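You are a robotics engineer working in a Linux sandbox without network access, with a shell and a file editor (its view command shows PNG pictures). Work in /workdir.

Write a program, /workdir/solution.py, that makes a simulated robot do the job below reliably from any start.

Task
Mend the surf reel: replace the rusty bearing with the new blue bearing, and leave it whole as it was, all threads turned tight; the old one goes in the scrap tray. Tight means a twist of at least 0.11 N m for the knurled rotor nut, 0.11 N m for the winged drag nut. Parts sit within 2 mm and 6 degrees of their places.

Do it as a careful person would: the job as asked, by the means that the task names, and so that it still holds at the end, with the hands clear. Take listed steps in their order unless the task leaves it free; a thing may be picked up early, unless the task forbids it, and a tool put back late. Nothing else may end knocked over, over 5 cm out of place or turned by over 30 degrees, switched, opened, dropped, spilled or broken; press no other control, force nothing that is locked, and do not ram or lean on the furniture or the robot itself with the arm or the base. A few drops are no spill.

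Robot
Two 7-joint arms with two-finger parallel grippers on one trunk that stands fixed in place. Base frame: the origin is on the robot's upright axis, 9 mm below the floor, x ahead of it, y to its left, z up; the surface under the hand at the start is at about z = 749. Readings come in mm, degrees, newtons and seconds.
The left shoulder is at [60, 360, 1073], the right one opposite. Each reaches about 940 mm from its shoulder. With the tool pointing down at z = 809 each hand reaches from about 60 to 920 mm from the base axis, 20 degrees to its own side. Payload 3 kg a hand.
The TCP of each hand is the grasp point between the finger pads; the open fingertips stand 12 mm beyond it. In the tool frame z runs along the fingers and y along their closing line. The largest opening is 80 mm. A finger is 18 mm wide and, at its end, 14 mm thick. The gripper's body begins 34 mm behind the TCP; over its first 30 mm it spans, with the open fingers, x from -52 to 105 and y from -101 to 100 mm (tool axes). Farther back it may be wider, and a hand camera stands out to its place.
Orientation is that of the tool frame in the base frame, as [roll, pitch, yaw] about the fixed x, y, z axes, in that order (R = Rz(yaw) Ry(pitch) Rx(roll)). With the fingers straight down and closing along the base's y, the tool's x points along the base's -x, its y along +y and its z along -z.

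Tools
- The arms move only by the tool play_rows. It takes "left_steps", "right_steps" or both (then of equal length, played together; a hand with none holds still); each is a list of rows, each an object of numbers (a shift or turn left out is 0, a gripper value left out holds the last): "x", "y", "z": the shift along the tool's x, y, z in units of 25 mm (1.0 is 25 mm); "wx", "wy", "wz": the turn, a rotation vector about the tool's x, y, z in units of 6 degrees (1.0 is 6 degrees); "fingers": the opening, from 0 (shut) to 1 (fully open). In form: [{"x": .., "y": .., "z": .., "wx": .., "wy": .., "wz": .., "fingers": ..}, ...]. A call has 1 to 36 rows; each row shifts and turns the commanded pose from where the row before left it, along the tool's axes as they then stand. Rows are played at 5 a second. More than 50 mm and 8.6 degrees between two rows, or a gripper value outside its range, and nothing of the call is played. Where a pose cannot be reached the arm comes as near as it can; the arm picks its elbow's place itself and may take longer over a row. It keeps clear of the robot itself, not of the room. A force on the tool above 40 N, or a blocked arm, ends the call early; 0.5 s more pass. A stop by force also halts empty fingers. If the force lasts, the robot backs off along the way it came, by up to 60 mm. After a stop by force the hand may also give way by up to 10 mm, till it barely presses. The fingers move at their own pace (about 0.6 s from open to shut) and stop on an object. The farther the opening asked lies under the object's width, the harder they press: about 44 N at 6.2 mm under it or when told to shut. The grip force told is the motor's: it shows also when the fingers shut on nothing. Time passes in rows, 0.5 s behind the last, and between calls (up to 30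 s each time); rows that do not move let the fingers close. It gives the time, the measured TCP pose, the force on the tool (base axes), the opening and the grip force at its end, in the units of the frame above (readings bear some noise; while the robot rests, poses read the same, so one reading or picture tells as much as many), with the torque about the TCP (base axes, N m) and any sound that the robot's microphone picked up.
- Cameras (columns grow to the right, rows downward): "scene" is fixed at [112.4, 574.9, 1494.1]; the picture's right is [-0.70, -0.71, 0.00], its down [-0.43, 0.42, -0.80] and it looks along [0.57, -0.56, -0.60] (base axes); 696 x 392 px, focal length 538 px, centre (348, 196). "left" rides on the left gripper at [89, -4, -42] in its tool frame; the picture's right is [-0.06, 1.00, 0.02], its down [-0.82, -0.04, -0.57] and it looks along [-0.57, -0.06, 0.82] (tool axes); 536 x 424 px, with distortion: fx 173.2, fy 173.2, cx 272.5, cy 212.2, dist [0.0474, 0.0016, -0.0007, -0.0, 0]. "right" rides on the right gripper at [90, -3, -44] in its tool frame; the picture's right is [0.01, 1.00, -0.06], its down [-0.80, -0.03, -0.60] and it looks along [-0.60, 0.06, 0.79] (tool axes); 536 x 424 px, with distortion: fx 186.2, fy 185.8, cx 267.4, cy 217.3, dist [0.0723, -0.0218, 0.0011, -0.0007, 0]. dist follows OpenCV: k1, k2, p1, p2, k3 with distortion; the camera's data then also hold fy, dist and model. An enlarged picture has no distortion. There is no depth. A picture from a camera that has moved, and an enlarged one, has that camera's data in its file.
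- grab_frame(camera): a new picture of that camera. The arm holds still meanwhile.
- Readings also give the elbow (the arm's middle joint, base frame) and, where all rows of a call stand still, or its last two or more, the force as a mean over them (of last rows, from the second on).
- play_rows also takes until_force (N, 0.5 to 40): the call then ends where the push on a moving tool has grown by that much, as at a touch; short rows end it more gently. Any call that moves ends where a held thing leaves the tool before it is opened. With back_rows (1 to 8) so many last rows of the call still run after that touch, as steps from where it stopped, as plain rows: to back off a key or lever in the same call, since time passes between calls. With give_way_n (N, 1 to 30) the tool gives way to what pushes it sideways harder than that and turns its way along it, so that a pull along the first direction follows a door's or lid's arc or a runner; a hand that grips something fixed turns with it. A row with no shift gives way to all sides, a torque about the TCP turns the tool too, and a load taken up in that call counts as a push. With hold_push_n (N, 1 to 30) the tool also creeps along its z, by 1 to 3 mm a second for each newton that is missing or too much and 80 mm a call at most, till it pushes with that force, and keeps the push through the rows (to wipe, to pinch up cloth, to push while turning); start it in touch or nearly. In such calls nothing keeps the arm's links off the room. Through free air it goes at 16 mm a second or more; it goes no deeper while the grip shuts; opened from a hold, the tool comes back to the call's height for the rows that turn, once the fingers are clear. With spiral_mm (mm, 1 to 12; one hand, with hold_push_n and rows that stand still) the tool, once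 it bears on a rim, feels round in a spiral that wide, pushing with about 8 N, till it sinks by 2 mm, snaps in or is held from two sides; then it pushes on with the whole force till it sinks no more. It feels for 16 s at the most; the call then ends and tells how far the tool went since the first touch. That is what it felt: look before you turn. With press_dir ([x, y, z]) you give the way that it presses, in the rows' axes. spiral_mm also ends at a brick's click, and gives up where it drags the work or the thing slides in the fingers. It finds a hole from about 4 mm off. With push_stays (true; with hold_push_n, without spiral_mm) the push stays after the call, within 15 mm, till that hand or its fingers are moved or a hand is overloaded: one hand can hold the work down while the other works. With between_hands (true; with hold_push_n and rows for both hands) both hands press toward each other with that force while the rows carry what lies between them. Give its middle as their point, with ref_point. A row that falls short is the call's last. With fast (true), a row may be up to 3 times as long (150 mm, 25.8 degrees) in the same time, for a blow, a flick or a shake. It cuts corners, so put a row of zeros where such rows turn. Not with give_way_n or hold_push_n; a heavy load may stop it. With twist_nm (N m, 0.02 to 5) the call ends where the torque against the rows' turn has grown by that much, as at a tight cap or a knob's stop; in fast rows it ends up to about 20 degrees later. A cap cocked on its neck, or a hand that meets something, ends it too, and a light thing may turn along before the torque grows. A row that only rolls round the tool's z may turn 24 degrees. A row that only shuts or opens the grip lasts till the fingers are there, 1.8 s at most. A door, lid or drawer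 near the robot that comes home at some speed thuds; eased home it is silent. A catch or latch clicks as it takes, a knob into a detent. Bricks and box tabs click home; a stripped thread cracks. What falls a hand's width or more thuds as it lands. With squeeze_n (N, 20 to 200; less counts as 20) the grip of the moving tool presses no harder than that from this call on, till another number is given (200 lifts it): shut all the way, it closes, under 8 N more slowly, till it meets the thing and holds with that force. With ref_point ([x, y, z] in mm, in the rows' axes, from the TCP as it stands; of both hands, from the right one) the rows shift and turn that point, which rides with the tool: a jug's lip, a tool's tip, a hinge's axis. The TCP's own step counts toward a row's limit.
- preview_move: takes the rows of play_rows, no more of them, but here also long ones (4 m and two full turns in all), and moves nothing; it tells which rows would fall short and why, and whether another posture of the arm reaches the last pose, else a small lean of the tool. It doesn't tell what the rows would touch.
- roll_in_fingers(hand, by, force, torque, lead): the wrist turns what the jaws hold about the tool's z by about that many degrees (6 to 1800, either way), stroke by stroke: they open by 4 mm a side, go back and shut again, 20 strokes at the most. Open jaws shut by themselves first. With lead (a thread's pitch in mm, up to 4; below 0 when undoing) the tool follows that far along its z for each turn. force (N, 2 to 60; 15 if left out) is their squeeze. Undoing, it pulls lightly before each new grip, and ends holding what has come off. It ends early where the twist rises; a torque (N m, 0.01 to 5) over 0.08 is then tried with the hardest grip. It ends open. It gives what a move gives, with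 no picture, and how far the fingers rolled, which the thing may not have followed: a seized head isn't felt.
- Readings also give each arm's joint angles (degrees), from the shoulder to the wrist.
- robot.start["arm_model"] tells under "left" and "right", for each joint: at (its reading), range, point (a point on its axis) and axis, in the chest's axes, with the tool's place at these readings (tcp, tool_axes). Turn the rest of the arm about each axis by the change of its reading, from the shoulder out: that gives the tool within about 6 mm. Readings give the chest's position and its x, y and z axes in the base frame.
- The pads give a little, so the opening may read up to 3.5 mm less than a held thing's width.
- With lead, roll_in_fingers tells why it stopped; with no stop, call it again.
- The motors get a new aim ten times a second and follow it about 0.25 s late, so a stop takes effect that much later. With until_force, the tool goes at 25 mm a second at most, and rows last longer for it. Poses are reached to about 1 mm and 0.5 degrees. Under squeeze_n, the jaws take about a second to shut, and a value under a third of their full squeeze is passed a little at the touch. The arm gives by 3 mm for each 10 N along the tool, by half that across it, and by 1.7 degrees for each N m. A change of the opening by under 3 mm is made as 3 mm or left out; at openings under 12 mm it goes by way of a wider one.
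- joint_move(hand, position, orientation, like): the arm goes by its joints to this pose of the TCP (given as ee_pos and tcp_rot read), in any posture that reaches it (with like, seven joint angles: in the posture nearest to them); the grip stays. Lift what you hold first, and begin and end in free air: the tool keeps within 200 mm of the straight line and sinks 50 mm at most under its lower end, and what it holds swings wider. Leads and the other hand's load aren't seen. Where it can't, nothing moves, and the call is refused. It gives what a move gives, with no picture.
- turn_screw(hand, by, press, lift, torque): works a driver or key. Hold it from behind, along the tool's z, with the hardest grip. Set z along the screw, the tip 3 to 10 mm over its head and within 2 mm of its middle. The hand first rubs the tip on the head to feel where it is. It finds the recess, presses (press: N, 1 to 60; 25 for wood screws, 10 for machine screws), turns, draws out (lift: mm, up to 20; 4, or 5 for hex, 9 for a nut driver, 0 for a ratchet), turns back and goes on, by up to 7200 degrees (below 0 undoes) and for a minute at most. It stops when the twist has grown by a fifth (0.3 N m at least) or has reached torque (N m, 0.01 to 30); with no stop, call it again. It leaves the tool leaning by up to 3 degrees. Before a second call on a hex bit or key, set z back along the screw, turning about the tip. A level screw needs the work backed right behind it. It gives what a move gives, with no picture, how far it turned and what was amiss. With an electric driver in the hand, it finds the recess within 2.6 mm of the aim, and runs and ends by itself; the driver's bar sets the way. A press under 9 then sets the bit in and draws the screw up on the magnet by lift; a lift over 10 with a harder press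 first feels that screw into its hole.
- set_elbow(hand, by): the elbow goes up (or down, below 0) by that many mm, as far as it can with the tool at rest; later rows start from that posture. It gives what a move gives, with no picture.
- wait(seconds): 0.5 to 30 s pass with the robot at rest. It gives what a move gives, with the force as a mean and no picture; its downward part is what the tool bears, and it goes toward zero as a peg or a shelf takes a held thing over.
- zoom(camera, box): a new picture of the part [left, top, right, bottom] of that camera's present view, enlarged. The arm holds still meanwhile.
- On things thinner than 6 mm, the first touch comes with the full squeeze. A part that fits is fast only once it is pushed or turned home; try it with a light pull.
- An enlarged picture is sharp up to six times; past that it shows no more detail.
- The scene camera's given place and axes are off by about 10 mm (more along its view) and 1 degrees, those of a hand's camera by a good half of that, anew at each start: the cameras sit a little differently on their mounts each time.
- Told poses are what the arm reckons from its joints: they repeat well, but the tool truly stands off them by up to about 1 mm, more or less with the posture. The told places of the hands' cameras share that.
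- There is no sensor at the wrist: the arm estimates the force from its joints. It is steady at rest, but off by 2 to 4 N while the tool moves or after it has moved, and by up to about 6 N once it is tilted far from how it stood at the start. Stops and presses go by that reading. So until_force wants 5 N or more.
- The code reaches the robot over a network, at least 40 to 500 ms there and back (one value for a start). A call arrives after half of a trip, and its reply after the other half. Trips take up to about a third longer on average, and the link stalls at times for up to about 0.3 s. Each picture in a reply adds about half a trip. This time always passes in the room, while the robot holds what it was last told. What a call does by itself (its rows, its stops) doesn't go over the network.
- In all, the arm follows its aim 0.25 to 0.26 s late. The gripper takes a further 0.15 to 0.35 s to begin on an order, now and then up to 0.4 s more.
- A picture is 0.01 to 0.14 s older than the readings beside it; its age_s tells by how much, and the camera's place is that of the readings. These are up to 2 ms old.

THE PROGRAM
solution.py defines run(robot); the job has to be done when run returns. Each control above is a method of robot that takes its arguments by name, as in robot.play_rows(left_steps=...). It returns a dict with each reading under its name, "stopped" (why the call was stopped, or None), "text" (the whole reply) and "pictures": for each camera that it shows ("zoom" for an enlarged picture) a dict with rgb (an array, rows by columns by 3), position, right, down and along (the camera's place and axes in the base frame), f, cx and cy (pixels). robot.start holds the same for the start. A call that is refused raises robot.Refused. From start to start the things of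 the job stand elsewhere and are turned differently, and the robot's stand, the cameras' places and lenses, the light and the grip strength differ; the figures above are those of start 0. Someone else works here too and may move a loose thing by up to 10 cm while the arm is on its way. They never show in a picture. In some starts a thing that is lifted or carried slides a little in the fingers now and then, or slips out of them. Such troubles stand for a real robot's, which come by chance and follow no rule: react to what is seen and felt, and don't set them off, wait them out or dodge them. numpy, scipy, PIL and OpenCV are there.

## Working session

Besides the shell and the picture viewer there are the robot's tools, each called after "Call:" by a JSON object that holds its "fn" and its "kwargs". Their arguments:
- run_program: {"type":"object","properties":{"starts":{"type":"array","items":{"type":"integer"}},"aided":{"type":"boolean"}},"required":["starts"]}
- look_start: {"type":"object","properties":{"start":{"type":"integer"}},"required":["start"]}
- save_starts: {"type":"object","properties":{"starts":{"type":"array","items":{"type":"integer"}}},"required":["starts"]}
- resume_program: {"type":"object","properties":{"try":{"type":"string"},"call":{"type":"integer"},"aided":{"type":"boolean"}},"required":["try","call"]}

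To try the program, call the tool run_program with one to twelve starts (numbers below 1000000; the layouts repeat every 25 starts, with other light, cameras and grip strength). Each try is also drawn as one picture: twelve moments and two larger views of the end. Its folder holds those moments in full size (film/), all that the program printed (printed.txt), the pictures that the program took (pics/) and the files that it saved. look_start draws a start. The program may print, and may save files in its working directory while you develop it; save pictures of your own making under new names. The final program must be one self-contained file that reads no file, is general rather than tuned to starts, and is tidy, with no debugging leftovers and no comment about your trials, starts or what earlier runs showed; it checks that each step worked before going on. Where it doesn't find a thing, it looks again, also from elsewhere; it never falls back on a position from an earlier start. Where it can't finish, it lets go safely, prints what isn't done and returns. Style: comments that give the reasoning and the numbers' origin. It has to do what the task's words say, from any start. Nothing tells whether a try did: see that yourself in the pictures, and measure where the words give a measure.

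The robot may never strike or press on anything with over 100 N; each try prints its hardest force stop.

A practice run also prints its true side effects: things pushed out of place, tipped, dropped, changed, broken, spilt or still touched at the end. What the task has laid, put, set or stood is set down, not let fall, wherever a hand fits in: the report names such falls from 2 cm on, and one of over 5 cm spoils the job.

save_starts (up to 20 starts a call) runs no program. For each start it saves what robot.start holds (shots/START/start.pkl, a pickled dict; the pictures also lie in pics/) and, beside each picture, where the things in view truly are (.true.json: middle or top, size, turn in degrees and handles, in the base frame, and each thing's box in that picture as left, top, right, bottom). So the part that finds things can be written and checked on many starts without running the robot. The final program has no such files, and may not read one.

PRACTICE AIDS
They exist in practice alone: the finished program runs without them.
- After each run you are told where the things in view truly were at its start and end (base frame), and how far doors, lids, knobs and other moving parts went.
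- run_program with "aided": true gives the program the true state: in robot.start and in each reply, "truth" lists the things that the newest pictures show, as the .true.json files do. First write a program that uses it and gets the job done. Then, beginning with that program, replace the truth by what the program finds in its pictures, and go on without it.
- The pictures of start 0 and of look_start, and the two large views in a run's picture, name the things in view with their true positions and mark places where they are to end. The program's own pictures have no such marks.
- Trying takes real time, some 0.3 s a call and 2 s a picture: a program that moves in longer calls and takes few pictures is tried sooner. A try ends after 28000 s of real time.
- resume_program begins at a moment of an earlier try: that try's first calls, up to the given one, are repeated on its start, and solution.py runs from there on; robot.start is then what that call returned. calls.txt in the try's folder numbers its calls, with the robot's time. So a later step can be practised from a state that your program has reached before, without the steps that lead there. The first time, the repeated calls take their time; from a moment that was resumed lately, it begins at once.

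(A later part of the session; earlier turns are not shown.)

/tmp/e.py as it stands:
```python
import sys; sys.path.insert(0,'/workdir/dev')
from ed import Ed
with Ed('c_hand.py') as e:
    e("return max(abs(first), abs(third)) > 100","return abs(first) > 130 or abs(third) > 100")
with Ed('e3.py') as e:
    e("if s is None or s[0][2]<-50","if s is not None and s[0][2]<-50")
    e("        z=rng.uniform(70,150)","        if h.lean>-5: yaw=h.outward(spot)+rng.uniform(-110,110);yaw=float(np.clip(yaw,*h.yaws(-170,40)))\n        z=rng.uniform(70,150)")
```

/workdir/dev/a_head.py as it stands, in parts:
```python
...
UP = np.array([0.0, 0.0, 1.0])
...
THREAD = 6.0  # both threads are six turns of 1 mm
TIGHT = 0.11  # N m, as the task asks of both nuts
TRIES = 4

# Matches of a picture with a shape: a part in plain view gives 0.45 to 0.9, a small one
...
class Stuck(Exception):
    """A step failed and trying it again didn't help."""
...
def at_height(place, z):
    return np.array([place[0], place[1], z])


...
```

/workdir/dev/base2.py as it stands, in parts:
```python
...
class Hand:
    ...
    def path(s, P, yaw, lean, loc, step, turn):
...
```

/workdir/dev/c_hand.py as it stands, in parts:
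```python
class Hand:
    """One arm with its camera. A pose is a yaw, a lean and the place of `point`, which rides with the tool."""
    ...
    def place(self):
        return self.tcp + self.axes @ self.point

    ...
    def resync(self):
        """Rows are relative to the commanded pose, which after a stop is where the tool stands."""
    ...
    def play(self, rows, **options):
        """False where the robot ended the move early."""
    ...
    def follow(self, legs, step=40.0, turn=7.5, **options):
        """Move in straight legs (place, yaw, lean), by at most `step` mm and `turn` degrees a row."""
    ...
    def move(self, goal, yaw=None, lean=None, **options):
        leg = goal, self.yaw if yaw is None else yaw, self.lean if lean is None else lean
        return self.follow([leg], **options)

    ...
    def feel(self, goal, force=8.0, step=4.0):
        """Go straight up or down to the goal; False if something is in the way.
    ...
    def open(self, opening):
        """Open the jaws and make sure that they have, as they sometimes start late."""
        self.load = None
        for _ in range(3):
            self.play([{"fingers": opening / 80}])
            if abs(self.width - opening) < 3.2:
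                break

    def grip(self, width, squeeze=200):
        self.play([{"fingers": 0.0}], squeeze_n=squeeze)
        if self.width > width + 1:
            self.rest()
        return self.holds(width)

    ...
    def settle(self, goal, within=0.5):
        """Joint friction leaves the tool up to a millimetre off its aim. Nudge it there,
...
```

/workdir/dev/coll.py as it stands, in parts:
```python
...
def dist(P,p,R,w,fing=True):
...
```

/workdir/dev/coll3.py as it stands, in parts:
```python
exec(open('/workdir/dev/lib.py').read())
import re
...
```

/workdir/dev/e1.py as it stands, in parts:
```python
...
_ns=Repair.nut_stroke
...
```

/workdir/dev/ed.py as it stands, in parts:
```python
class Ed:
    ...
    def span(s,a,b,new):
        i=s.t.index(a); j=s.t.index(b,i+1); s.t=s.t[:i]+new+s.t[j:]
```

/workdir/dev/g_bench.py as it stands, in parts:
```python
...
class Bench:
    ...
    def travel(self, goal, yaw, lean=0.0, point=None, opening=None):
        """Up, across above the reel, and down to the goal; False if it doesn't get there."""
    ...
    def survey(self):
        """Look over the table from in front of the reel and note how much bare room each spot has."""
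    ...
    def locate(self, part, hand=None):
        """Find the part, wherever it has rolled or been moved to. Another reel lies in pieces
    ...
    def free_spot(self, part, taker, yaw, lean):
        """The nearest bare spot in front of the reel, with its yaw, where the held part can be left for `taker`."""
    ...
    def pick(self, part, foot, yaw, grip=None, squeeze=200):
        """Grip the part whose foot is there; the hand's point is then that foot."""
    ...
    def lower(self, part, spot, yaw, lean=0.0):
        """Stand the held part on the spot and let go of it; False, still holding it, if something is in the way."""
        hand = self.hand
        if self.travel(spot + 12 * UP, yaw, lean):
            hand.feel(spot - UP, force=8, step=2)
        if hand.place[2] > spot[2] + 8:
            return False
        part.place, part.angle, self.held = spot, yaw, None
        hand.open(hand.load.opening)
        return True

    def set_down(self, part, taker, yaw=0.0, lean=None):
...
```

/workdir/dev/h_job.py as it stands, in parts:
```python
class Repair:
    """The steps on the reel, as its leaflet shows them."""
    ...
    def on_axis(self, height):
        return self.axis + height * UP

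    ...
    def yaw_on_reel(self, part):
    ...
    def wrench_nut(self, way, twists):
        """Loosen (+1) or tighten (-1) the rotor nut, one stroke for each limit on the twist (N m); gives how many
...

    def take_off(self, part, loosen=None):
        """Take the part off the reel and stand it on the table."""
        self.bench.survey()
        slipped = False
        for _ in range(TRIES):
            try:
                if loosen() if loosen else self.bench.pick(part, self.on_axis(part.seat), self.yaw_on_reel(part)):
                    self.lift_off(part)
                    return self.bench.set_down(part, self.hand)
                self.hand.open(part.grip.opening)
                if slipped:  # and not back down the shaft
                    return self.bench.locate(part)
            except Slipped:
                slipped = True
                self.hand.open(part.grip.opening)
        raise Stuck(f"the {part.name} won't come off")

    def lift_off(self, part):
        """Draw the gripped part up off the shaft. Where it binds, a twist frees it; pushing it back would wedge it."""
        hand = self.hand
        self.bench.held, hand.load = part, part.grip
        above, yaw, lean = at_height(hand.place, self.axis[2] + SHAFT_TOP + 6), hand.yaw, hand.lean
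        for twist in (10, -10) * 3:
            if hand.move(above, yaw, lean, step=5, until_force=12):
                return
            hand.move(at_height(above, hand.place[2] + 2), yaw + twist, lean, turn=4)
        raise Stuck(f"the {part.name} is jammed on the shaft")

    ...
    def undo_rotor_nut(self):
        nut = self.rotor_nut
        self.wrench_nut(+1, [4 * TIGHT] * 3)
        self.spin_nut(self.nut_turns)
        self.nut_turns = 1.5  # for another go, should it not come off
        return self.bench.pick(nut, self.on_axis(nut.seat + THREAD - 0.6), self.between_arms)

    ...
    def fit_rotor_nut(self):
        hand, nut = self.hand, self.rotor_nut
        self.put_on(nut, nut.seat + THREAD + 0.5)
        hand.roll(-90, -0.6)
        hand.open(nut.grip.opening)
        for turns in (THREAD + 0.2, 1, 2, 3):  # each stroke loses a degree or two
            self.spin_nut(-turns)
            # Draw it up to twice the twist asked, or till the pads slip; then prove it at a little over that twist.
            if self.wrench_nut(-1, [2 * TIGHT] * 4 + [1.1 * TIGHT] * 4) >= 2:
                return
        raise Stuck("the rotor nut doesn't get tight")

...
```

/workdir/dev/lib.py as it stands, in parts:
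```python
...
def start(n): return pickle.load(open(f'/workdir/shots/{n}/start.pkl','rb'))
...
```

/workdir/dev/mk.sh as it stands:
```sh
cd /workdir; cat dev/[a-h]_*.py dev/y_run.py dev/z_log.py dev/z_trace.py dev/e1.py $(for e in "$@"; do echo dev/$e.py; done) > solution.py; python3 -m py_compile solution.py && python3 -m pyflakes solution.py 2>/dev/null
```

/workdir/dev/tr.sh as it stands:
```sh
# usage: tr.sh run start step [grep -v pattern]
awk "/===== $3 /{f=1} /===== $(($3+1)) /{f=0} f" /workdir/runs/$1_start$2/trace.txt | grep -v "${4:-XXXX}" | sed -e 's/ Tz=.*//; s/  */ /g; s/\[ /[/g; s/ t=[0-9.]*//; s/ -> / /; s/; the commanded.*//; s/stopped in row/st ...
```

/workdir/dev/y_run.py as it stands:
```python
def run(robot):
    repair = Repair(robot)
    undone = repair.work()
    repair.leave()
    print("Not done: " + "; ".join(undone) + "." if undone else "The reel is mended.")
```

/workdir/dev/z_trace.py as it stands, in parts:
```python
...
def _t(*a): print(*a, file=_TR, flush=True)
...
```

```bash
cd /workdir; cat dev/e5.py; cat > dev/e6.py <<'EOF'
def run(robot):
    job=_S['job']=Repair(robot);h,o=job.hands;job.axis=ax=np.array([785.8,154.1,749.]);job.hand=h
    Z=lambda z:ax+z*UP
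    h.yaw=-79;h.resync();h.point=np.array([5.,0,12])
    h.open(25)
    def look():
        r=robot.grab_frame(camera=h.side)
        return '/'.join('%.0f'%t.get('yaw') for t in r.get('truth') or [] if 'rotor nut' in t['name'])
    h.follow([(Z(118.5),h.yaw,25),(Z(118.5),-86,25)]);print(look())
    h.move(Z(185),-86,25,step=10);h.move(Z(185),-86,0);h.move(Z(185),4,0);h.move(Z(185),4,50)
    h.feel(Z(145),step=4);h.settle(Z(145));h.feel(Z(114.5),step=2)
    def st(a,b,T,turn=2):
        r=_ns(job,a,b,50,112,turn=turn,twist_nm=T);return ('.' if r else '*%.0f'%abs(h.yaw-a))+'['+look()+']'
    print('firm',*[st(12,-4,.3) for k in range(3)])
    print('grips',*[st(a,a,.3) for a in (12,12,9,6,3,0,-3,12)])
    print('stops',*[st(12,-4,.03) for k in range(8)])
    print('firm',*[st(12,-4,.3) for k in range(2)])
    print('proof',*[st(12,-4,.12) for k in range(8)])
    print('long',*[st(22,-14,.3) for k in range(4)])
    print('grips',*[st(a,a,.3) for a in (12,12,9,6,3,0,-3,12)])
    print('long fast',*[st(22,-14,.5,7.5) for k in range(4)])
_I=Hand.__init__
def _init(self,robot,side):
    robot.start.setdefault('pictures',{});robot.start['pictures']=robot.start['pictures'] or {};robot.start['pictures'].setdefault(side,None);_I(self,robot,side)
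Hand.__init__=_init
EOF
sh dev/mk.sh e6
```

```text
# several drops of chosen parts
NAMES={'drag nut':'winged drag nut','spool':'surf reel spool','shim':'red spool shim','clicker gear':'clicker gear','rotor nut':'knurled rotor nut','rotor':'surf reel rotor','retainer':'bearing retainer','rusty bearing':'rusty bearing','blue bearing':'blue bearing'}
COUNT={'drag nut':1,'rotor nut':3,'rotor':4,'retainer':2}
def run(robot):
    job=_S['job']=Repair(_Robot(robot))
    rng=np.random.default_rng(int(abs(robot.start['left_ee_pos'][0])*100)+int(robot.start['pictures']['left']['rgb'].sum()))
    def state(part):
        t=_truth(job,job.bench.hand).get(NAMES[part.name])
        return None if t is None else (np.round(np.array(t['centre'],float)-job.axis).astype(int).tolist(),t.get('tilt'))
    def drop(part,again):
        b=job.bench;h=b.hand;spot,yaw=b.free_spot(part,h,0.0,h.lean)
        if h.lean>-5: yaw=h.outward(spot)+rng.uniform(-110,110);yaw=float(np.clip(yaw,*h.yaws(-170,40)))
        z=rng.uniform(75,110);lean=h.lean-rng.uniform(10,30) if h.lean<-5 else rng.uniform(40,65)
        h.follow([(at_height(h.aim,b.axis[2]+200),h.yaw,h.lean),(spot+220*UP,yaw,h.lean),(spot+220*UP,yaw,lean)])
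        h.feel(spot+z*UP)
        h.open(min(80,h.width+8));h.play([{}]*15)
        b.look_down(spot,350);s=state(part);t=h.reply['clock'];_t('DROP',part.name,s)
        if s is not None and s[0][2]<-50: print(part.name,'lost',s);part.place=None;return
        try:
            b.fetch(part,h);b.set_down(part,h);b.rise()
            print(part.name,s,'->',state(part),'%.0f s'%(h.reply['clock']-t))
            if again>1: b.survey();b.fetch(part,h);drop(part,again-1)
        except (Stuck,Slipped) as e:
            print(part.name,s,'FAILED',repr(e),state(part));b.hand.open(min(80,b.hand.width+10));b.use(h)
    def take_off(job,part,loosen=None):
        _to(job,part,loosen);b=job.bench
        if part.name in COUNT: b.use(job.hand);b.survey();b.fetch(part,job.hand);drop(part,COUNT[part.name])
    _to=Repair.take_off;Repair.take_off=take_off
    try:
        for k,(name,step) in enumerate(job.steps()[:10]): step()
    except (Stuck,Slipped) as e: print('STUCK',name,repr(e))
    job.leave()
```

Call:
{"fn": "resume_program", "kwargs": {"try": "068_start161", "call": 786, "aided": true}}

```text
start 161: the program ran to its end; ended at 1975 s after 235 calls; force stops 0; side effects: surf rotor is still touched; picture: runs/074_start161/film.png
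truly, at the start (base frame, mm): blue bearing middle [661.0, 402.0, 752.0], turned -20.0 degrees; surf reel rotor middle [794.0, 155.0, 859.0], turned -86.0 degrees; surf reel spool middle [786.0, 154.0, 879.0], turned -86.0 degrees; winged drag nut middle [786.0, 154.0, 915.0], turned 108.0 degrees; scrap tray top [582.0, 244.0, 751.0], turned 108.0 degrees; scrap tray middle [582.0, 244.0, 758.0], turned 108.0 degrees
truly, at the end (base frame, mm): surf reel rotor middle [794.0, 155.0, 859.0], turned -90.0 degrees; clicker gear middle [596.0, 355.0, 750.0], turned -4.0 degrees; red spool shim middle [656.0, 335.0, 749.0], turned -3.0 degrees; surf reel spool middle [655.0, 75.0, 771.0], turned -89.0 degrees; knurled rotor nut middle [786.0, 154.0, 860.0], turned -10.0 degrees; winged drag nut middle [666.0, 163.0, 756.0], turned -180.0 degrees; rusty bearing middle [581.0, 245.0, 756.0], turned -81.0 degrees; scrap tray top [582.0, 244.0, 751.0], turned 108.0 degrees; scrap tray middle [582.0, 244.0, 758.0], turned 108.0 degrees; pawl spring middle [796.0, 398.0, 751.0], turned -138.0 degrees; red pawl middle [695.0, 434.0, 751.0], turned 34.0 degrees; fly reel spool middle [891.0, 439.0, 767.0], turned -73.0 degrees; surf reel leaflet middle [1089.0, 36.0, 880.0], turned -102.0 degrees; pawl spring middle [825.0, 513.0, 751.0], turned 160.0 degrees; bronze click wheel middle [776.0, 557.0, 750.0], turned -33.0 degrees
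-4
firm .[-10] .[-10] .[-10]
grips .[-10] .[-10] .[-10] .[-10] .[-10] .[-10] .[-10] .[-10]
stops *0[-10] *1[-10] *0[-10] *1[-10] *0[-10] *0[-10] *0[-10] *0[-9]
firm *16[-10] .[-10]
proof *1[-9] *1[-8] .[-9] *5[-8] *13[-8] *1[-7] .[-10] *4[-9]
long .[-10] .[-10] *4[-10] *4[-10]
grips .[-10] .[-10] .[-10] .[-10] .[-10] .[-10] .[-10] .[-10]
long fast .[-10] .[-10] .[-10] .[-10]
```

```bash
cd /workdir; python3 - <<'EOF'
import sys; sys.path.insert(0,'/workdir/dev'); from ed import Ed
with Ed('h_job.py') as e:
    e("self.wrench_nut(+1, [4 * TIGHT] * 3)","self.wrench_nut(+1, [NO_LIMIT] * 3)")
    e("""            # Draw it up to twice the twist asked, or till the pads slip; then prove it at a little over that twist.
            if self.wrench_nut(-1, [2 * TIGHT] * 4 + [1.1 * TIGHT] * 4) >= 2:
""","""            # The torque reading is noisy, so the nut has to stop the hand twice. The arm recoils
            # at each stop, which the last stroke makes good; it adds 0.13 N m or so, unless the pads slip.
            if self.wrench_nut(-1, [1.1 * TIGHT] * 6 + [NO_LIMIT]) >= 2:
""")
    e.span('    def take_off(self, part, loosen=None):','    def lift_off(self, part):','''    def take_off(self, part, loosen=None):
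        """Take the part off the reel and stand it on the table. `loosen` frees and grips one that can't just be
        picked up. If it slips near the shaft it may have slid back down, so the fingers try there again."""
        hand, slipped = self.hand, False
        self.bench.survey()
        for _ in range(TRIES):
            try:
                if loosen() if loosen else self.bench.pick(part, self.on_axis(part.seat), self.yaw_on_reel(part)):
                    self.lift_off(part)
                    return self.bench.set_down(part, hand)
                fallen = slipped
            except Slipped:  # the hand takes up to 100 mm to stop
                slipped, fallen = True, math.dist(hand.place[:2], self.axis[:2]) > 100
            except Stuck:
                if hand.load or not slipped:
                    raise
                fallen = True
            hand.open(part.grip.opening)
            if fallen:
                return self.bench.locate(part)
        raise Stuck(f"the {part.name} won't come off")

''')
with Ed('a_head.py') as e:
    e("TIGHT = 0.11  # N m, as the task asks of both nuts\n","TIGHT = 0.11  # N m, as the task asks of both nuts\nNO_LIMIT = 5.0  # the highest limit on a twist that the robot takes\n")
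with Ed('g_bench.py') as e:
    e("""        if self.travel(spot + 12 * UP, yaw, lean):
""","""        if self.travel(spot + 12 * UP, yaw, lean):
            part.place = spot  # even if it slips now
""")
EOF
cat > dev/e7.py <<'EOF'

# lets go of each part once during take_off, at a chosen moment, to exercise the recovery
_lo=Repair.lift_off;_DONE=set()
def lift_off(job,part):
    h=job.hand;b=job.bench
    if part.name in _DONE or part.place is not None: return _lo(job,part)
    _DONE.add(part.name);mode=(len(_DONE)+int(job.axis[1]))%3
    if mode==0:
        b.held,h.load=part,part.grip;h.move(at_height(h.place,min(h.place[2]+25,job.axis[2]+160) if part is not job.drag_nut else h.place[2]+1),step=5)
    else:
        _lo(job,part)
        if mode==2:
            spot,yaw=b.free_spot(part,h,0.0,h.lean);b.travel(spot+18*UP,yaw,h.lean)
    print('LET GO',part.name,mode,(h.place-job.axis).round());_t('DROP',part.name,mode)
    h.open(min(80,h.width+6));h.play([{}]*4)
    if mode==2 and len(_DONE)%2: b.travel(job.on_axis(200),h.yaw,h.lean)
    raise Slipped
Repair.lift_off=lift_off
_FROM[1]=12
EOF
sh dev/mk.sh e7
```

```text
(no output)
```

Call:
{"fn": "run_program", "kwargs": {"starts": [178,179,180,181,182,183], "aided": true}}

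```text
start 178: the program ran to its end; ended at 1168 s after 627 calls; force stops 0; side effects: none; picture: runs/075_start178/film.png
truly, at the start (base frame, mm): blue bearing middle [540.0, 142.0, 739.0], turned 134.0 degrees; surf reel rotor middle [661.0, 46.0, 845.0], turned -95.0 degrees; surf reel spool middle [652.0, 47.0, 866.0], turned -95.0 degrees; winged drag nut middle [652.0, 47.0, 901.0], turned -116.0 degrees; scrap tray top [618.0, -129.0, 737.0], turned -114.0 degrees; scrap tray middle [618.0, -129.0, 744.0], turned -114.0 degrees
truly, at the end (base frame, mm): blue bearing middle [540.0, 142.0, 739.0], turned 134.0 degrees; bearing retainer middle [463.0, 227.0, 738.0], turned -86.0 degrees; surf reel rotor middle [511.0, -114.0, 761.0], turned -91.0 degrees; clicker gear middle [483.0, 157.0, 736.0], turned 2.0 degrees; red spool shim middle [533.0, 207.0, 736.0], turned 10.0 degrees; surf reel spool middle [503.0, -13.0, 758.0], turned -90.0 degrees; knurled rotor nut middle [542.0, 266.0, 740.0], turned 26.0 degrees; winged drag nut middle [534.0, 78.0, 743.0], turned -165.0 degrees; rusty bearing middle [616.0, -130.0, 743.0], turned 103.0 degrees; scrap tray top [618.0, -129.0, 737.0], turned -114.0 degrees
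axis [652.6  46.5 734.8] slack 0.84 64.0 -5.0 left
LET GO drag nut 2 [-120.   30.   18.]
LET GO spool 0 [  1.   0. 134.]
LET GO shim 1 [  0.   0. 172.]
LET GO clicker gear 2 [-170.  110.   18.]
wrench 1 .[-95] .[-95] .[-94] yaw 3 [ -23.   52.   59.  116. -125.   56.  115.]
LET GO rotor nut 0 [ -0.   1. 136.]
wrench 1 .[-62] .[-62] .[-62] yaw 4 [ -23.   53.   60.  116. -124.   58.  116.]
LET GO rotor 1 [  1.   0. 172.]
LET GO retainer 2 [-188.  180.   18.]
LET GO rusty bearing 0 [  0.   1. 153.]
The reel is mended.
0:33 1:18 2:165 3:51 4:19 5:45 6:41 7:450 8:80 9:77 10:118 11:64

start 179: the program ran to its end; ended at 1208 s after 360 calls; force stops 0; side effects: none; picture: runs/075_start179/film.png
truly, at the start (base frame, mm): blue bearing middle [756.0, 271.0, 737.0], turned 171.0 degrees; surf reel rotor middle [778.0, 163.0, 844.0], turned -83.0 degrees; surf reel spool middle [770.0, 162.0, 864.0], turned -83.0 degrees; winged drag nut middle [770.0, 162.0, 898.0], turned -83.0 degrees; scrap tray top [699.0, -6.0, 736.0], turned -68.0 degrees
truly, at the end (base frame, mm): blue bearing middle [756.0, 271.0, 737.0], turned 171.0 degrees; surf reel rotor middle [778.0, 163.0, 844.0], turned -83.0 degrees; surf reel spool middle [770.0, 162.0, 864.0], turned -83.0 degrees; winged drag nut middle [770.0, 162.0, 904.0], turned -100.0 degrees; scrap tray top [699.0, -6.0, 736.0], turned -68.0 degrees
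axis [770.  162.6 732.4] slack 0.04 97.0 7.0 left
LET GO drag nut 1 [  0.   0. 173.]
!! 261.8 02 nut stopped in row 7 (left hand): the held thing left 
Couldn't take off the drag nut: the drag nut wasn't found.
Not done: take off the drag nut; take off the spool; feel the shaft; take off the shim; take off the clicker gear; take off the rotor nut; take off the rotor; take off the retainer; take off the rusty bearing; put the rusty bearing in the scrap tray.
0:42 1:29

start 180: the program ran to its end; ended at 1097 s after 557 calls; force stops 0; side effects: none; picture: runs/075_start180/film.png
truly, at the start (base frame, mm): blue bearing middle [551.0, 162.0, 747.0], turned 173.0 degrees; surf reel rotor middle [583.0, 43.0, 853.0], turned -89.0 degrees; surf reel spool middle [575.0, 43.0, 874.0], turned -89.0 degrees; winged drag nut middle [575.0, 43.0, 909.0], turned -164.0 degrees; scrap tray top [549.0, -163.0, 745.0], turned -105.0 degrees; scrap tray middle [549.0, -163.0, 752.0], turned -105.0 degrees; red pawl middle [503.0, 299.0, 745.0], turned 25.0 degrees; red pawl middle [478.0, 398.0, 745.0], turned -19.0 degrees; pawl spring middle [640.0, 362.0, 745.0], turned -171.0 degrees; pawl spring middle [606.0, 429.0, 745.0], turned -162.0 degrees; bronze click wheel middle [508.0, 464.0, 745.0], turned -91.0 degrees; fly reel spool middle [735.0, 386.0, 761.0], turned -116.0 degrees
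truly, at the end (base frame, mm): blue bearing middle [551.0, 162.0, 747.0], turned 173.0 degrees; bearing retainer middle [365.0, 42.0, 746.0], turned -105.0 degrees; surf reel rotor middle [453.0, -128.0, 769.0], turned -91.0 degrees; clicker gear middle [395.0, 122.0, 744.0], turned 4.0 degrees; red spool shim middle [455.0, 152.0, 744.0], turned 5.0 degrees; surf reel spool middle [443.0, -18.0, 766.0], turned -90.0 degrees; knurled rotor nut middle [445.0, 213.0, 748.0], turned 92.0 degrees; winged drag nut middle [455.0, 82.0, 751.0], turned -180.0 degrees; rusty bearing middle [547.0, -163.0, 751.0], turned 112.0 degrees; scrap tray top [549.0, -163.0, 745.0], turned -105.0 degrees; brass drive gear middle [471.0, -566.0, 746.0], turned -98.0 degrees; twin grip handle middle [434.0, -716.0, 756.0], turned -80.0 degrees
axis [574.4  42.7 740.8] slack 2.04 16.0 1.0 left
LET GO drag nut 1 [ -0.   1. 172.]
!! 197.8 02 nut stopped in row 7 (left hand): the held thing left 
LET GO spool 2 [-139.  -50.   18.]
LET GO shim 0 [ -0.  -0. 152.]
LET GO clicker gear 1 [ -0.  -0. 171.]
wrench 1 .[-73] .[-57] .[-42] yaw 8 [101.  55. -66. 134. -20.  -9.  89.]
LET GO rotor nut 2 [-130.  170.   19.]
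LET GO rotor 0 [  0.   0. 123.]
LET GO retainer 1 [ -0.  -0. 171.]
LET GO rusty bearing 2 [-200.  141.   17.]
The reel is mended.
0:34 1:30 2:165 3:50 4:26 5:46 6:49 7:391 8:83 9:55 10:92 11:70

start 181: the program ran to its end; ended at 1266 s after 389 calls; force stops 0; side effects: none; picture: runs/075_start181/film.png
truly, at the start (base frame, mm): blue bearing middle [640.0, 92.0, 745.0], turned 73.0 degrees; surf reel rotor middle [538.0, 3.0, 852.0], turned -92.0 degrees; surf reel spool middle [530.0, 4.0, 872.0], turned -92.0 degrees; winged drag nut middle [530.0, 4.0, 907.0], turned 86.0 degrees; scrap tray top [476.0, -134.0, 743.0], turned -118.0 degrees; pawl spring middle [555.0, 265.0, 744.0], turned -150.0 degrees; scrap tray middle [476.0, -134.0, 751.0], turned -118.0 degrees; red pawl middle [487.0, 296.0, 744.0], turned -14.0 degrees; pawl spring middle [555.0, 370.0, 744.0], turned 169.0 degrees; red pawl middle [479.0, 392.0, 744.0], turned -27.0 degrees; fly reel spool middle [715.0, 381.0, 760.0], turned -88.0 degrees; bronze click wheel middle [488.0, 436.0, 743.0], turned -97.0 degrees; gear cover middle [577.0, -469.0, 759.0], turned -142.0 degrees
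truly, at the end (base frame, mm): blue bearing middle [640.0, 92.0, 745.0], turned 73.0 degrees; surf reel rotor middle [538.0, 3.0, 852.0], turned -92.0 degrees; surf reel spool middle [530.0, 4.0, 872.0], turned -92.0 degrees; winged drag nut middle [527.0, 23.0, 906.0], turned -103.0 degrees; scrap tray top [476.0, -134.0, 743.0], turned -118.0 degrees; brass drive gear middle [388.0, -600.0, 745.0], turned -76.0 degrees; pinion gear middle [452.0, -561.0, 747.0], turned -76.0 degrees; wooden grip middle [471.0, 495.0, 752.0], turned -120.0 degrees; twin grip handle middle [348.0, -705.0, 755.0], turned -48.0 degrees; red sealed bearing middle [483.0, -592.0, 745.0], turned -122.0 degrees; gear bridge middle [403.0, -472.0, 777.0], turned -96.0 degrees
axis [529.9   3.5 740.3] slack 1.52 87.0 -1.5 left
LET GO drag nut 1 [ -0.   0. 172.]
!! 230.5 02 nut stopped in row 7 (left hand): the held thing left 
!! 1245.2 02 nut right hand out of reach, approached as far as the 
Couldn't take off the drag nut: the drag nut wasn't found.
Not done: take off the drag nut; take off the spool; feel the shaft; take off the shim; take off the clicker gear; take off the rotor nut; take off the rotor; take off the retainer; take off the rusty bearing; put the rusty bearing in the scrap tray.
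0:40 1:26

start 182: the program ran to its end; ended at 1428 s after 660 calls; force stops 0; side effects: none; picture: runs/075_start182/film.png
truly, at the start (base frame, mm): blue bearing middle [615.0, -114.0, 745.0], turned 43.0 degrees; surf reel rotor middle [793.0, -79.0, 851.0], turned -85.0 degrees; surf reel spool middle [785.0, -80.0, 872.0], turned -85.0 degrees; winged drag nut middle [785.0, -80.0, 908.0], turned -112.0 degrees; scrap tray top [705.0, 85.0, 743.0], turned -166.0 degrees; scrap tray middle [705.0, 85.0, 750.0], turned -166.0 degrees; red pawl middle [721.0, 208.0, 743.0], turned 2.0 degrees; bronze click wheel middle [672.0, 314.0, 743.0], turned -89.0 degrees
truly, at the end (base frame, mm): blue bearing middle [615.0, -114.0, 745.0], turned 43.0 degrees; bearing retainer middle [586.0, -170.0, 744.0], turned -86.0 degrees; surf reel rotor middle [645.0, -316.0, 767.0], turned -94.0 degrees; clicker gear middle [635.0, -10.0, 742.0], turned -179.0 degrees; red spool shim middle [666.0, -69.0, 742.0], turned -180.0 degrees; surf reel spool middle [656.0, -230.0, 764.0], turned -89.0 degrees; knurled rotor nut middle [586.0, -60.0, 746.0], turned -98.0 degrees; winged drag nut middle [676.0, -140.0, 749.0], turned -179.0 degrees; rusty bearing middle [704.0, 85.0, 749.0], turned -121.0 degrees; scrap tray top [705.0, 85.0, 743.0], turned -166.0 degrees
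axis [784.8 -80.  738.9] slack 2.00 68.0 5.0 right
LET GO drag nut 0 [ -0.   0. 164.]
LET GO spool 1 [  1.  -0. 172.]
LET GO shim 2 [-120.   10.   17.]
LET GO clicker gear 0 [ -0.  -0. 146.]
wrench 1 .[-85] .[-74] .[-64] yaw 13 [ 44.  54. -34.  97. -34. -19.  59.]
LET GO rotor nut 1 [  0.   0. 173.]
wrench 1 .[1] .[1] .[1] yaw 14 [   0.   50.   20.   86. -117.   11.  106.]
LET GO rotor 2 [-139. -250.   19.]
LET GO retainer 0 [  0.  -1. 117.]
LET GO rusty bearing 1 [  0.   1. 172.]
The reel is mended.
0:40 1:43 2:164 3:53 4:30 5:66 6:60 7:566 8:65 9:73 10:141 11:79

start 183: the program ran to its end; ended at 308 s after 165 calls; force stops 0; side effects: none; picture: runs/075_start183/film.png
truly, at the start (base frame, mm): blue bearing middle [670.0, 123.0, 746.0], turned -48.0 degrees; surf reel rotor middle [640.0, 13.0, 852.0], turned -89.0 degrees; surf reel spool middle [632.0, 13.0, 873.0], turned -89.0 degrees; winged drag nut middle [632.0, 13.0, 907.0], turned -89.0 degrees; scrap tray top [581.0, -152.0, 744.0], turned -83.0 degrees; pawl spring middle [663.0, 261.0, 744.0], turned 144.0 degrees; red pawl middle [536.0, 300.0, 744.0], turned 27.0 degrees; red pawl middle [575.0, 341.0, 744.0], turned 19.0 degrees; pawl spring middle [679.0, 367.0, 744.0], turned -172.0 degrees; bronze click wheel middle [620.0, 392.0, 744.0], turned -121.0 degrees; scrap tray middle [581.0, -152.0, 751.0], turned -83.0 degrees; fly reel spool middle [780.0, 393.0, 760.0], turned -105.0 degrees; surf reel leaflet middle [872.0, -125.0, 873.0], turned -88.0 degrees
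truly, at the end (base frame, mm): blue bearing middle [670.0, 123.0, 746.0], turned -48.0 degrees; surf reel rotor middle [640.0, 13.0, 852.0], turned -89.0 degrees; surf reel spool middle [632.0, 13.0, 873.0], turned -89.0 degrees; winged drag nut middle [631.0, 13.0, 913.0], turned -154.0 degrees; scrap tray top [581.0, -152.0, 744.0], turned -83.0 degrees; brass drive gear middle [457.0, -572.0, 745.0], turned -122.0 degrees
axis [631.6  12.1 740.9] slack 0.10 90.0 1.0 left
LET GO drag nut 1 [  0.  -0. 172.]
!! 264.3 02 nut stopped in row 7 (left hand): the held thing left 
!! 279.7 02 nut stopped in row 7 (left hand): the held thing left 
!! 296.3 02 nut stopped in row 7 (left hand): the held thing left 
Couldn't take off the drag nut: the drag nut won't come off.
Not done: take off the drag nut; take off the spool; feel the shaft; take off the shim; take off the clicker gear; take off the rotor nut; take off the rotor; take off the retainer; take off the rusty bearing; put the rusty bearing in the scrap tray.
0:38 1:47
```

```bash
cd /workdir; sh dev/tr.sh 075 183 2 "feel\|settle\|travel" | awk '/DROP/{f=1} f' | head -40; echo; sh dev/tr.sh 075 179 2 "feel\|settle\|travel" | awk '/DROP/{f=1} f' | head -24; echo; sh dev/tr.sh 075 181 2 "feel\|settle\|travel" | awk '/DROP/{f=1} f' | head -24
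```

```text
DROP drag nut 1
 move -180 0.0 True #140 l at=[0.3 -0. 173.1] y=-180 l=0 w=29.8 F=[0. 0.9 0.3]
 move -180 0.0 True #141 l at=[0.2 -0.2 162.6] y=-180 l=0 w=29.8 F=[-1.1 1.9 -1.1]
 grip 6.2 25 True #142 l at=[0.3 0.3 162.7] y=-180 l=0 w=6.0 F=[0.5 4.5 -1.6]
 pick drag nut -180 True #142 l at=[-0. 0.3 162.7] y=-180 l=0 w=6.0 F=[0.5 4.5 -1.6]
 | stop 7 (left hand): the held thing left the tool
 move -180 0.0 True #147 l at=[1. -0.4 172.5] y=-180 l=0 w=30.0 F=[0.9 1.7 -2.9]
 move True #148 l at=[0.1 0.3 172.6] y=-180 l=0 w=30.0 F=[0.6 1.2 -2.4]
 move -180 0.0 True #149 l at=[0. -0.1 161.9] y=-180 l=0 w=30.0 F=[-0.3 0.3 -2.7]
 grip 6.2 25 True #150 l at=[-0.1 0.1 162.2] y=-180 l=0 w=6.0 F=[-0.2 0.6 -2.4]
 pick drag nut -180 True #150 l at=[0. 0.1 162.7] y=-180 l=0 w=6.0 F=[-0.2 0.6 -2.4]
 | stop 7 (left hand): the held thing left the tool
 roll 180 0.0 False #151 l at=[-1.1 -15.3 164.3] y=-69 l=2 w=2.5 F=[0.7 0.7 -1.8]
 move -180 0.0 True #156 l at=[0.7 -0.3 172.3] y=-180 l=0 w=30.0 F=[0.1 -0.5 -0.5]
 move True #157 l at=[-0.1 0.4 173.5] y=-180 l=0 w=30.0 F=[-0.2 0.2 -0.9]
 move -180 0.0 True #158 l at=[-0.2 0.4 162.8] y=-180 l=0 w=30.0 F=[-1.6 0.3 0. ]
 grip 6.2 25 True #159 l at=[-0.2 0.4 163. ] y=-180 l=0 w=6.0 F=[-1.6 0.4 0.1]
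 pick drag nut -180 True #159 l at=[0. 0.4 162.7] y=-180 l=0 w=6.0 F=[-1.6 0.4 0.1]
 | stop 7 (left hand): the held thing left the tool
 roll 180 0.0 False #160 l at=[0.6 -13.8 163.6] y=-66 l=1 w=2.9 F=[-1. 0.8 -1.8]
 move -66.1 1.4 True #164 l at=[0.7 -14.2 230.6] y=-66 l=1 w=37.9 F=[0. 0.9 -3.4]
 move 0.0 0.0 True #165 l at=[-252. 567.2 441. ] y=0 l=0 w=37.9 F=[0.5 -0.6 -1.2]

DROP drag nut 1
 move -180 0.0 True #125 l at=[0.2 0.2 173. ] y=-180 l=0 w=29.8 F=[0. 0.8 -1.3]
 move -180 0.0 True #126 l at=[-0.2 -0. 162.6] y=-180 l=0 w=29.8 F=[-0.1 -0.9 -0.7]
 grip 6.2 25 True #127 l at=[-0.1 -0. 162.7] y=-180 l=0 w=5.9 F=[-1.3 -1.2 -0.9]
 pick drag nut -180 True #127 l at=[0. -0. 162.7] y=-180 l=0 w=5.9 F=[-1.3 -1.2 -0.9]
 | stop 7 (left hand): the held thing left the tool
 roll 180 0.0 False #128 l at=[0.6 -15.9 164. ] y=-70 l=1 w=11.8 F=[-1.8 -2.1 -0.6]
 grip 6.2 False #130 l at=[0.5 -15.8 163.9] y=-70 l=1 w=9.9 F=[0. -0.2 1.9]
 TRUTH None winged drag nut [0. -0.6 165.6] [0. -0.6 171.6] -100.0 0
 spot (0, 90) 235.0 0.26 [-0.6 0.2]
 spot (133, 0) 34.0 0.0 [-92.3 60.6]
 spot (94, 90) 343.0 0.0 [-103.8 -108.5]
 spot (133, 0) 269.0 0.22 [-6.5 -8.5]
 roll 180 True #142 l at=[0.3 1.5 190.6] y=90 l=0 w=30.1 F=[-0.5 -1.4 -1. ]
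 spot (94, 90) 1.0 0.23 0.28 [-7.7 -3. ] [5.5 14.6]
 sight drag nut 0.0 #144 l at=[-0. 1.4 190.5] y=90 l=0 w=30.1 F=[-0.6 0.7 -0.3]
 spot (133, 0) 175.0 0.38 [138.5 15.6]
 spot (94, 90) 284.0 0.32 [34.9 71.4]
 spot (133, 0) 274.0 0.33 [-23.1 -48.5]
 spot (94, 90) 97.0 0.33 [115.6 8.4]
 roll 180 True #152 l at=[54.3 35.1 191.7] y=90 l=0 w=30.1 F=[-1.4 0.5 -0.7]
 spot (94, 90) 1.0 0.14 0.2 [112.7 -8.3] [120.3 24.2]
 sight drag nut 0.0 #154 l at=[53.9 34.9 191.4] y=90 l=0 w=30.1 F=[-2.1 0.3 -0.7]
 roll -180 True #158 l at=[-23.7 -48.5 190.8] y=-180 l=0 w=30.1 F=[-1.6 1.1 0.8]

DROP drag nut 1
 move -180 0.0 True #115 l at=[-0.4 -0.2 172.5] y=-180 l=0 w=29.7 F=[1.1 1.3 2.4]
 move -180 0.0 True #116 l at=[-0.3 0.3 162.4] y=-180 l=0 w=29.7 F=[0.2 2.2 2.6]
 grip 6.2 25 True #117 l at=[-0.4 -0.2 162.4] y=-180 l=0 w=5.9 F=[0.2 2.2 2.3]
 pick drag nut -180 True #117 l at=[-0. -0.2 162.7] y=-180 l=0 w=5.9 F=[0.2 2.2 2.3]
 | stop 7 (left hand): the held thing left the tool
 roll 180 0.0 False #118 l at=[-0.1 0.1 162.5] y=-54 l=0 w=8.3 F=[0.5 1.7 0.4]
 move -180 0.0 True #123 l at=[0.1 -0.4 172.7] y=-180 l=0 w=30.0 F=[0.2 1.7 2. ]
 move -180 0.0 True #124 l at=[0.3 0. 163.5] y=-180 l=0 w=30.0 F=[0.5 1.6 2.2]
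 grip 6.2 25 False #125 l at=[0.3 0. 163.6] y=-180 l=0 w=0.0 F=[0.5 1.6 2.1]
 pick drag nut -180 False #126 l at=[0.3 0.1 163.6] y=-180 l=0 w=30.0 F=[0.4 1.6 2.1]
 TRUTH None winged drag nut [0.1 0.5 166.7] [-2.9 19.5 165.7] -103.0 0
 spot (94, 90) 269.0 0.29 [8.3 7.6]
 spot (94, 90) 224.0 0.0 [-89.1 83.4]
 spot (94, 90) 286.0 0.01 [-92. -89.8]
 spot (94, 90) 86.0 0.31 [7.7 -7.7]
 roll -180 True #137 l at=[7.4 -8. 190.4] y=-135 l=0 w=30.0 F=[0.7 1.2 2. ]
 spot (133, 0) 19.0 0.31 0.31 [-7.5 11.4] [2.4 -13.2]
 sight drag nut 0.0 #139 l at=[7.4 -7.9 190.3] y=-135 l=0 w=30.0 F=[0.8 1.1 1.9]
 roll 180 True #143 l at=[7.4 6.3 190.5] y=90 l=0 w=30.0 F=[0.9 2.1 1.1]
 spot (94, 90) 0.0 0.31 0.23 [-10.6 -8.7] [-8.1 -11.4]
 sight drag nut 0.27 #145 l at=[8.3 7.4 190.2] y=90 l=0 w=30.0 F=[0.5 1.5 1. ]
 spot (133, 0) 29.0 0.37 [105.2 0.1]
 spot (0, 90) 77.0 0.33 [14.7 20.2]
```

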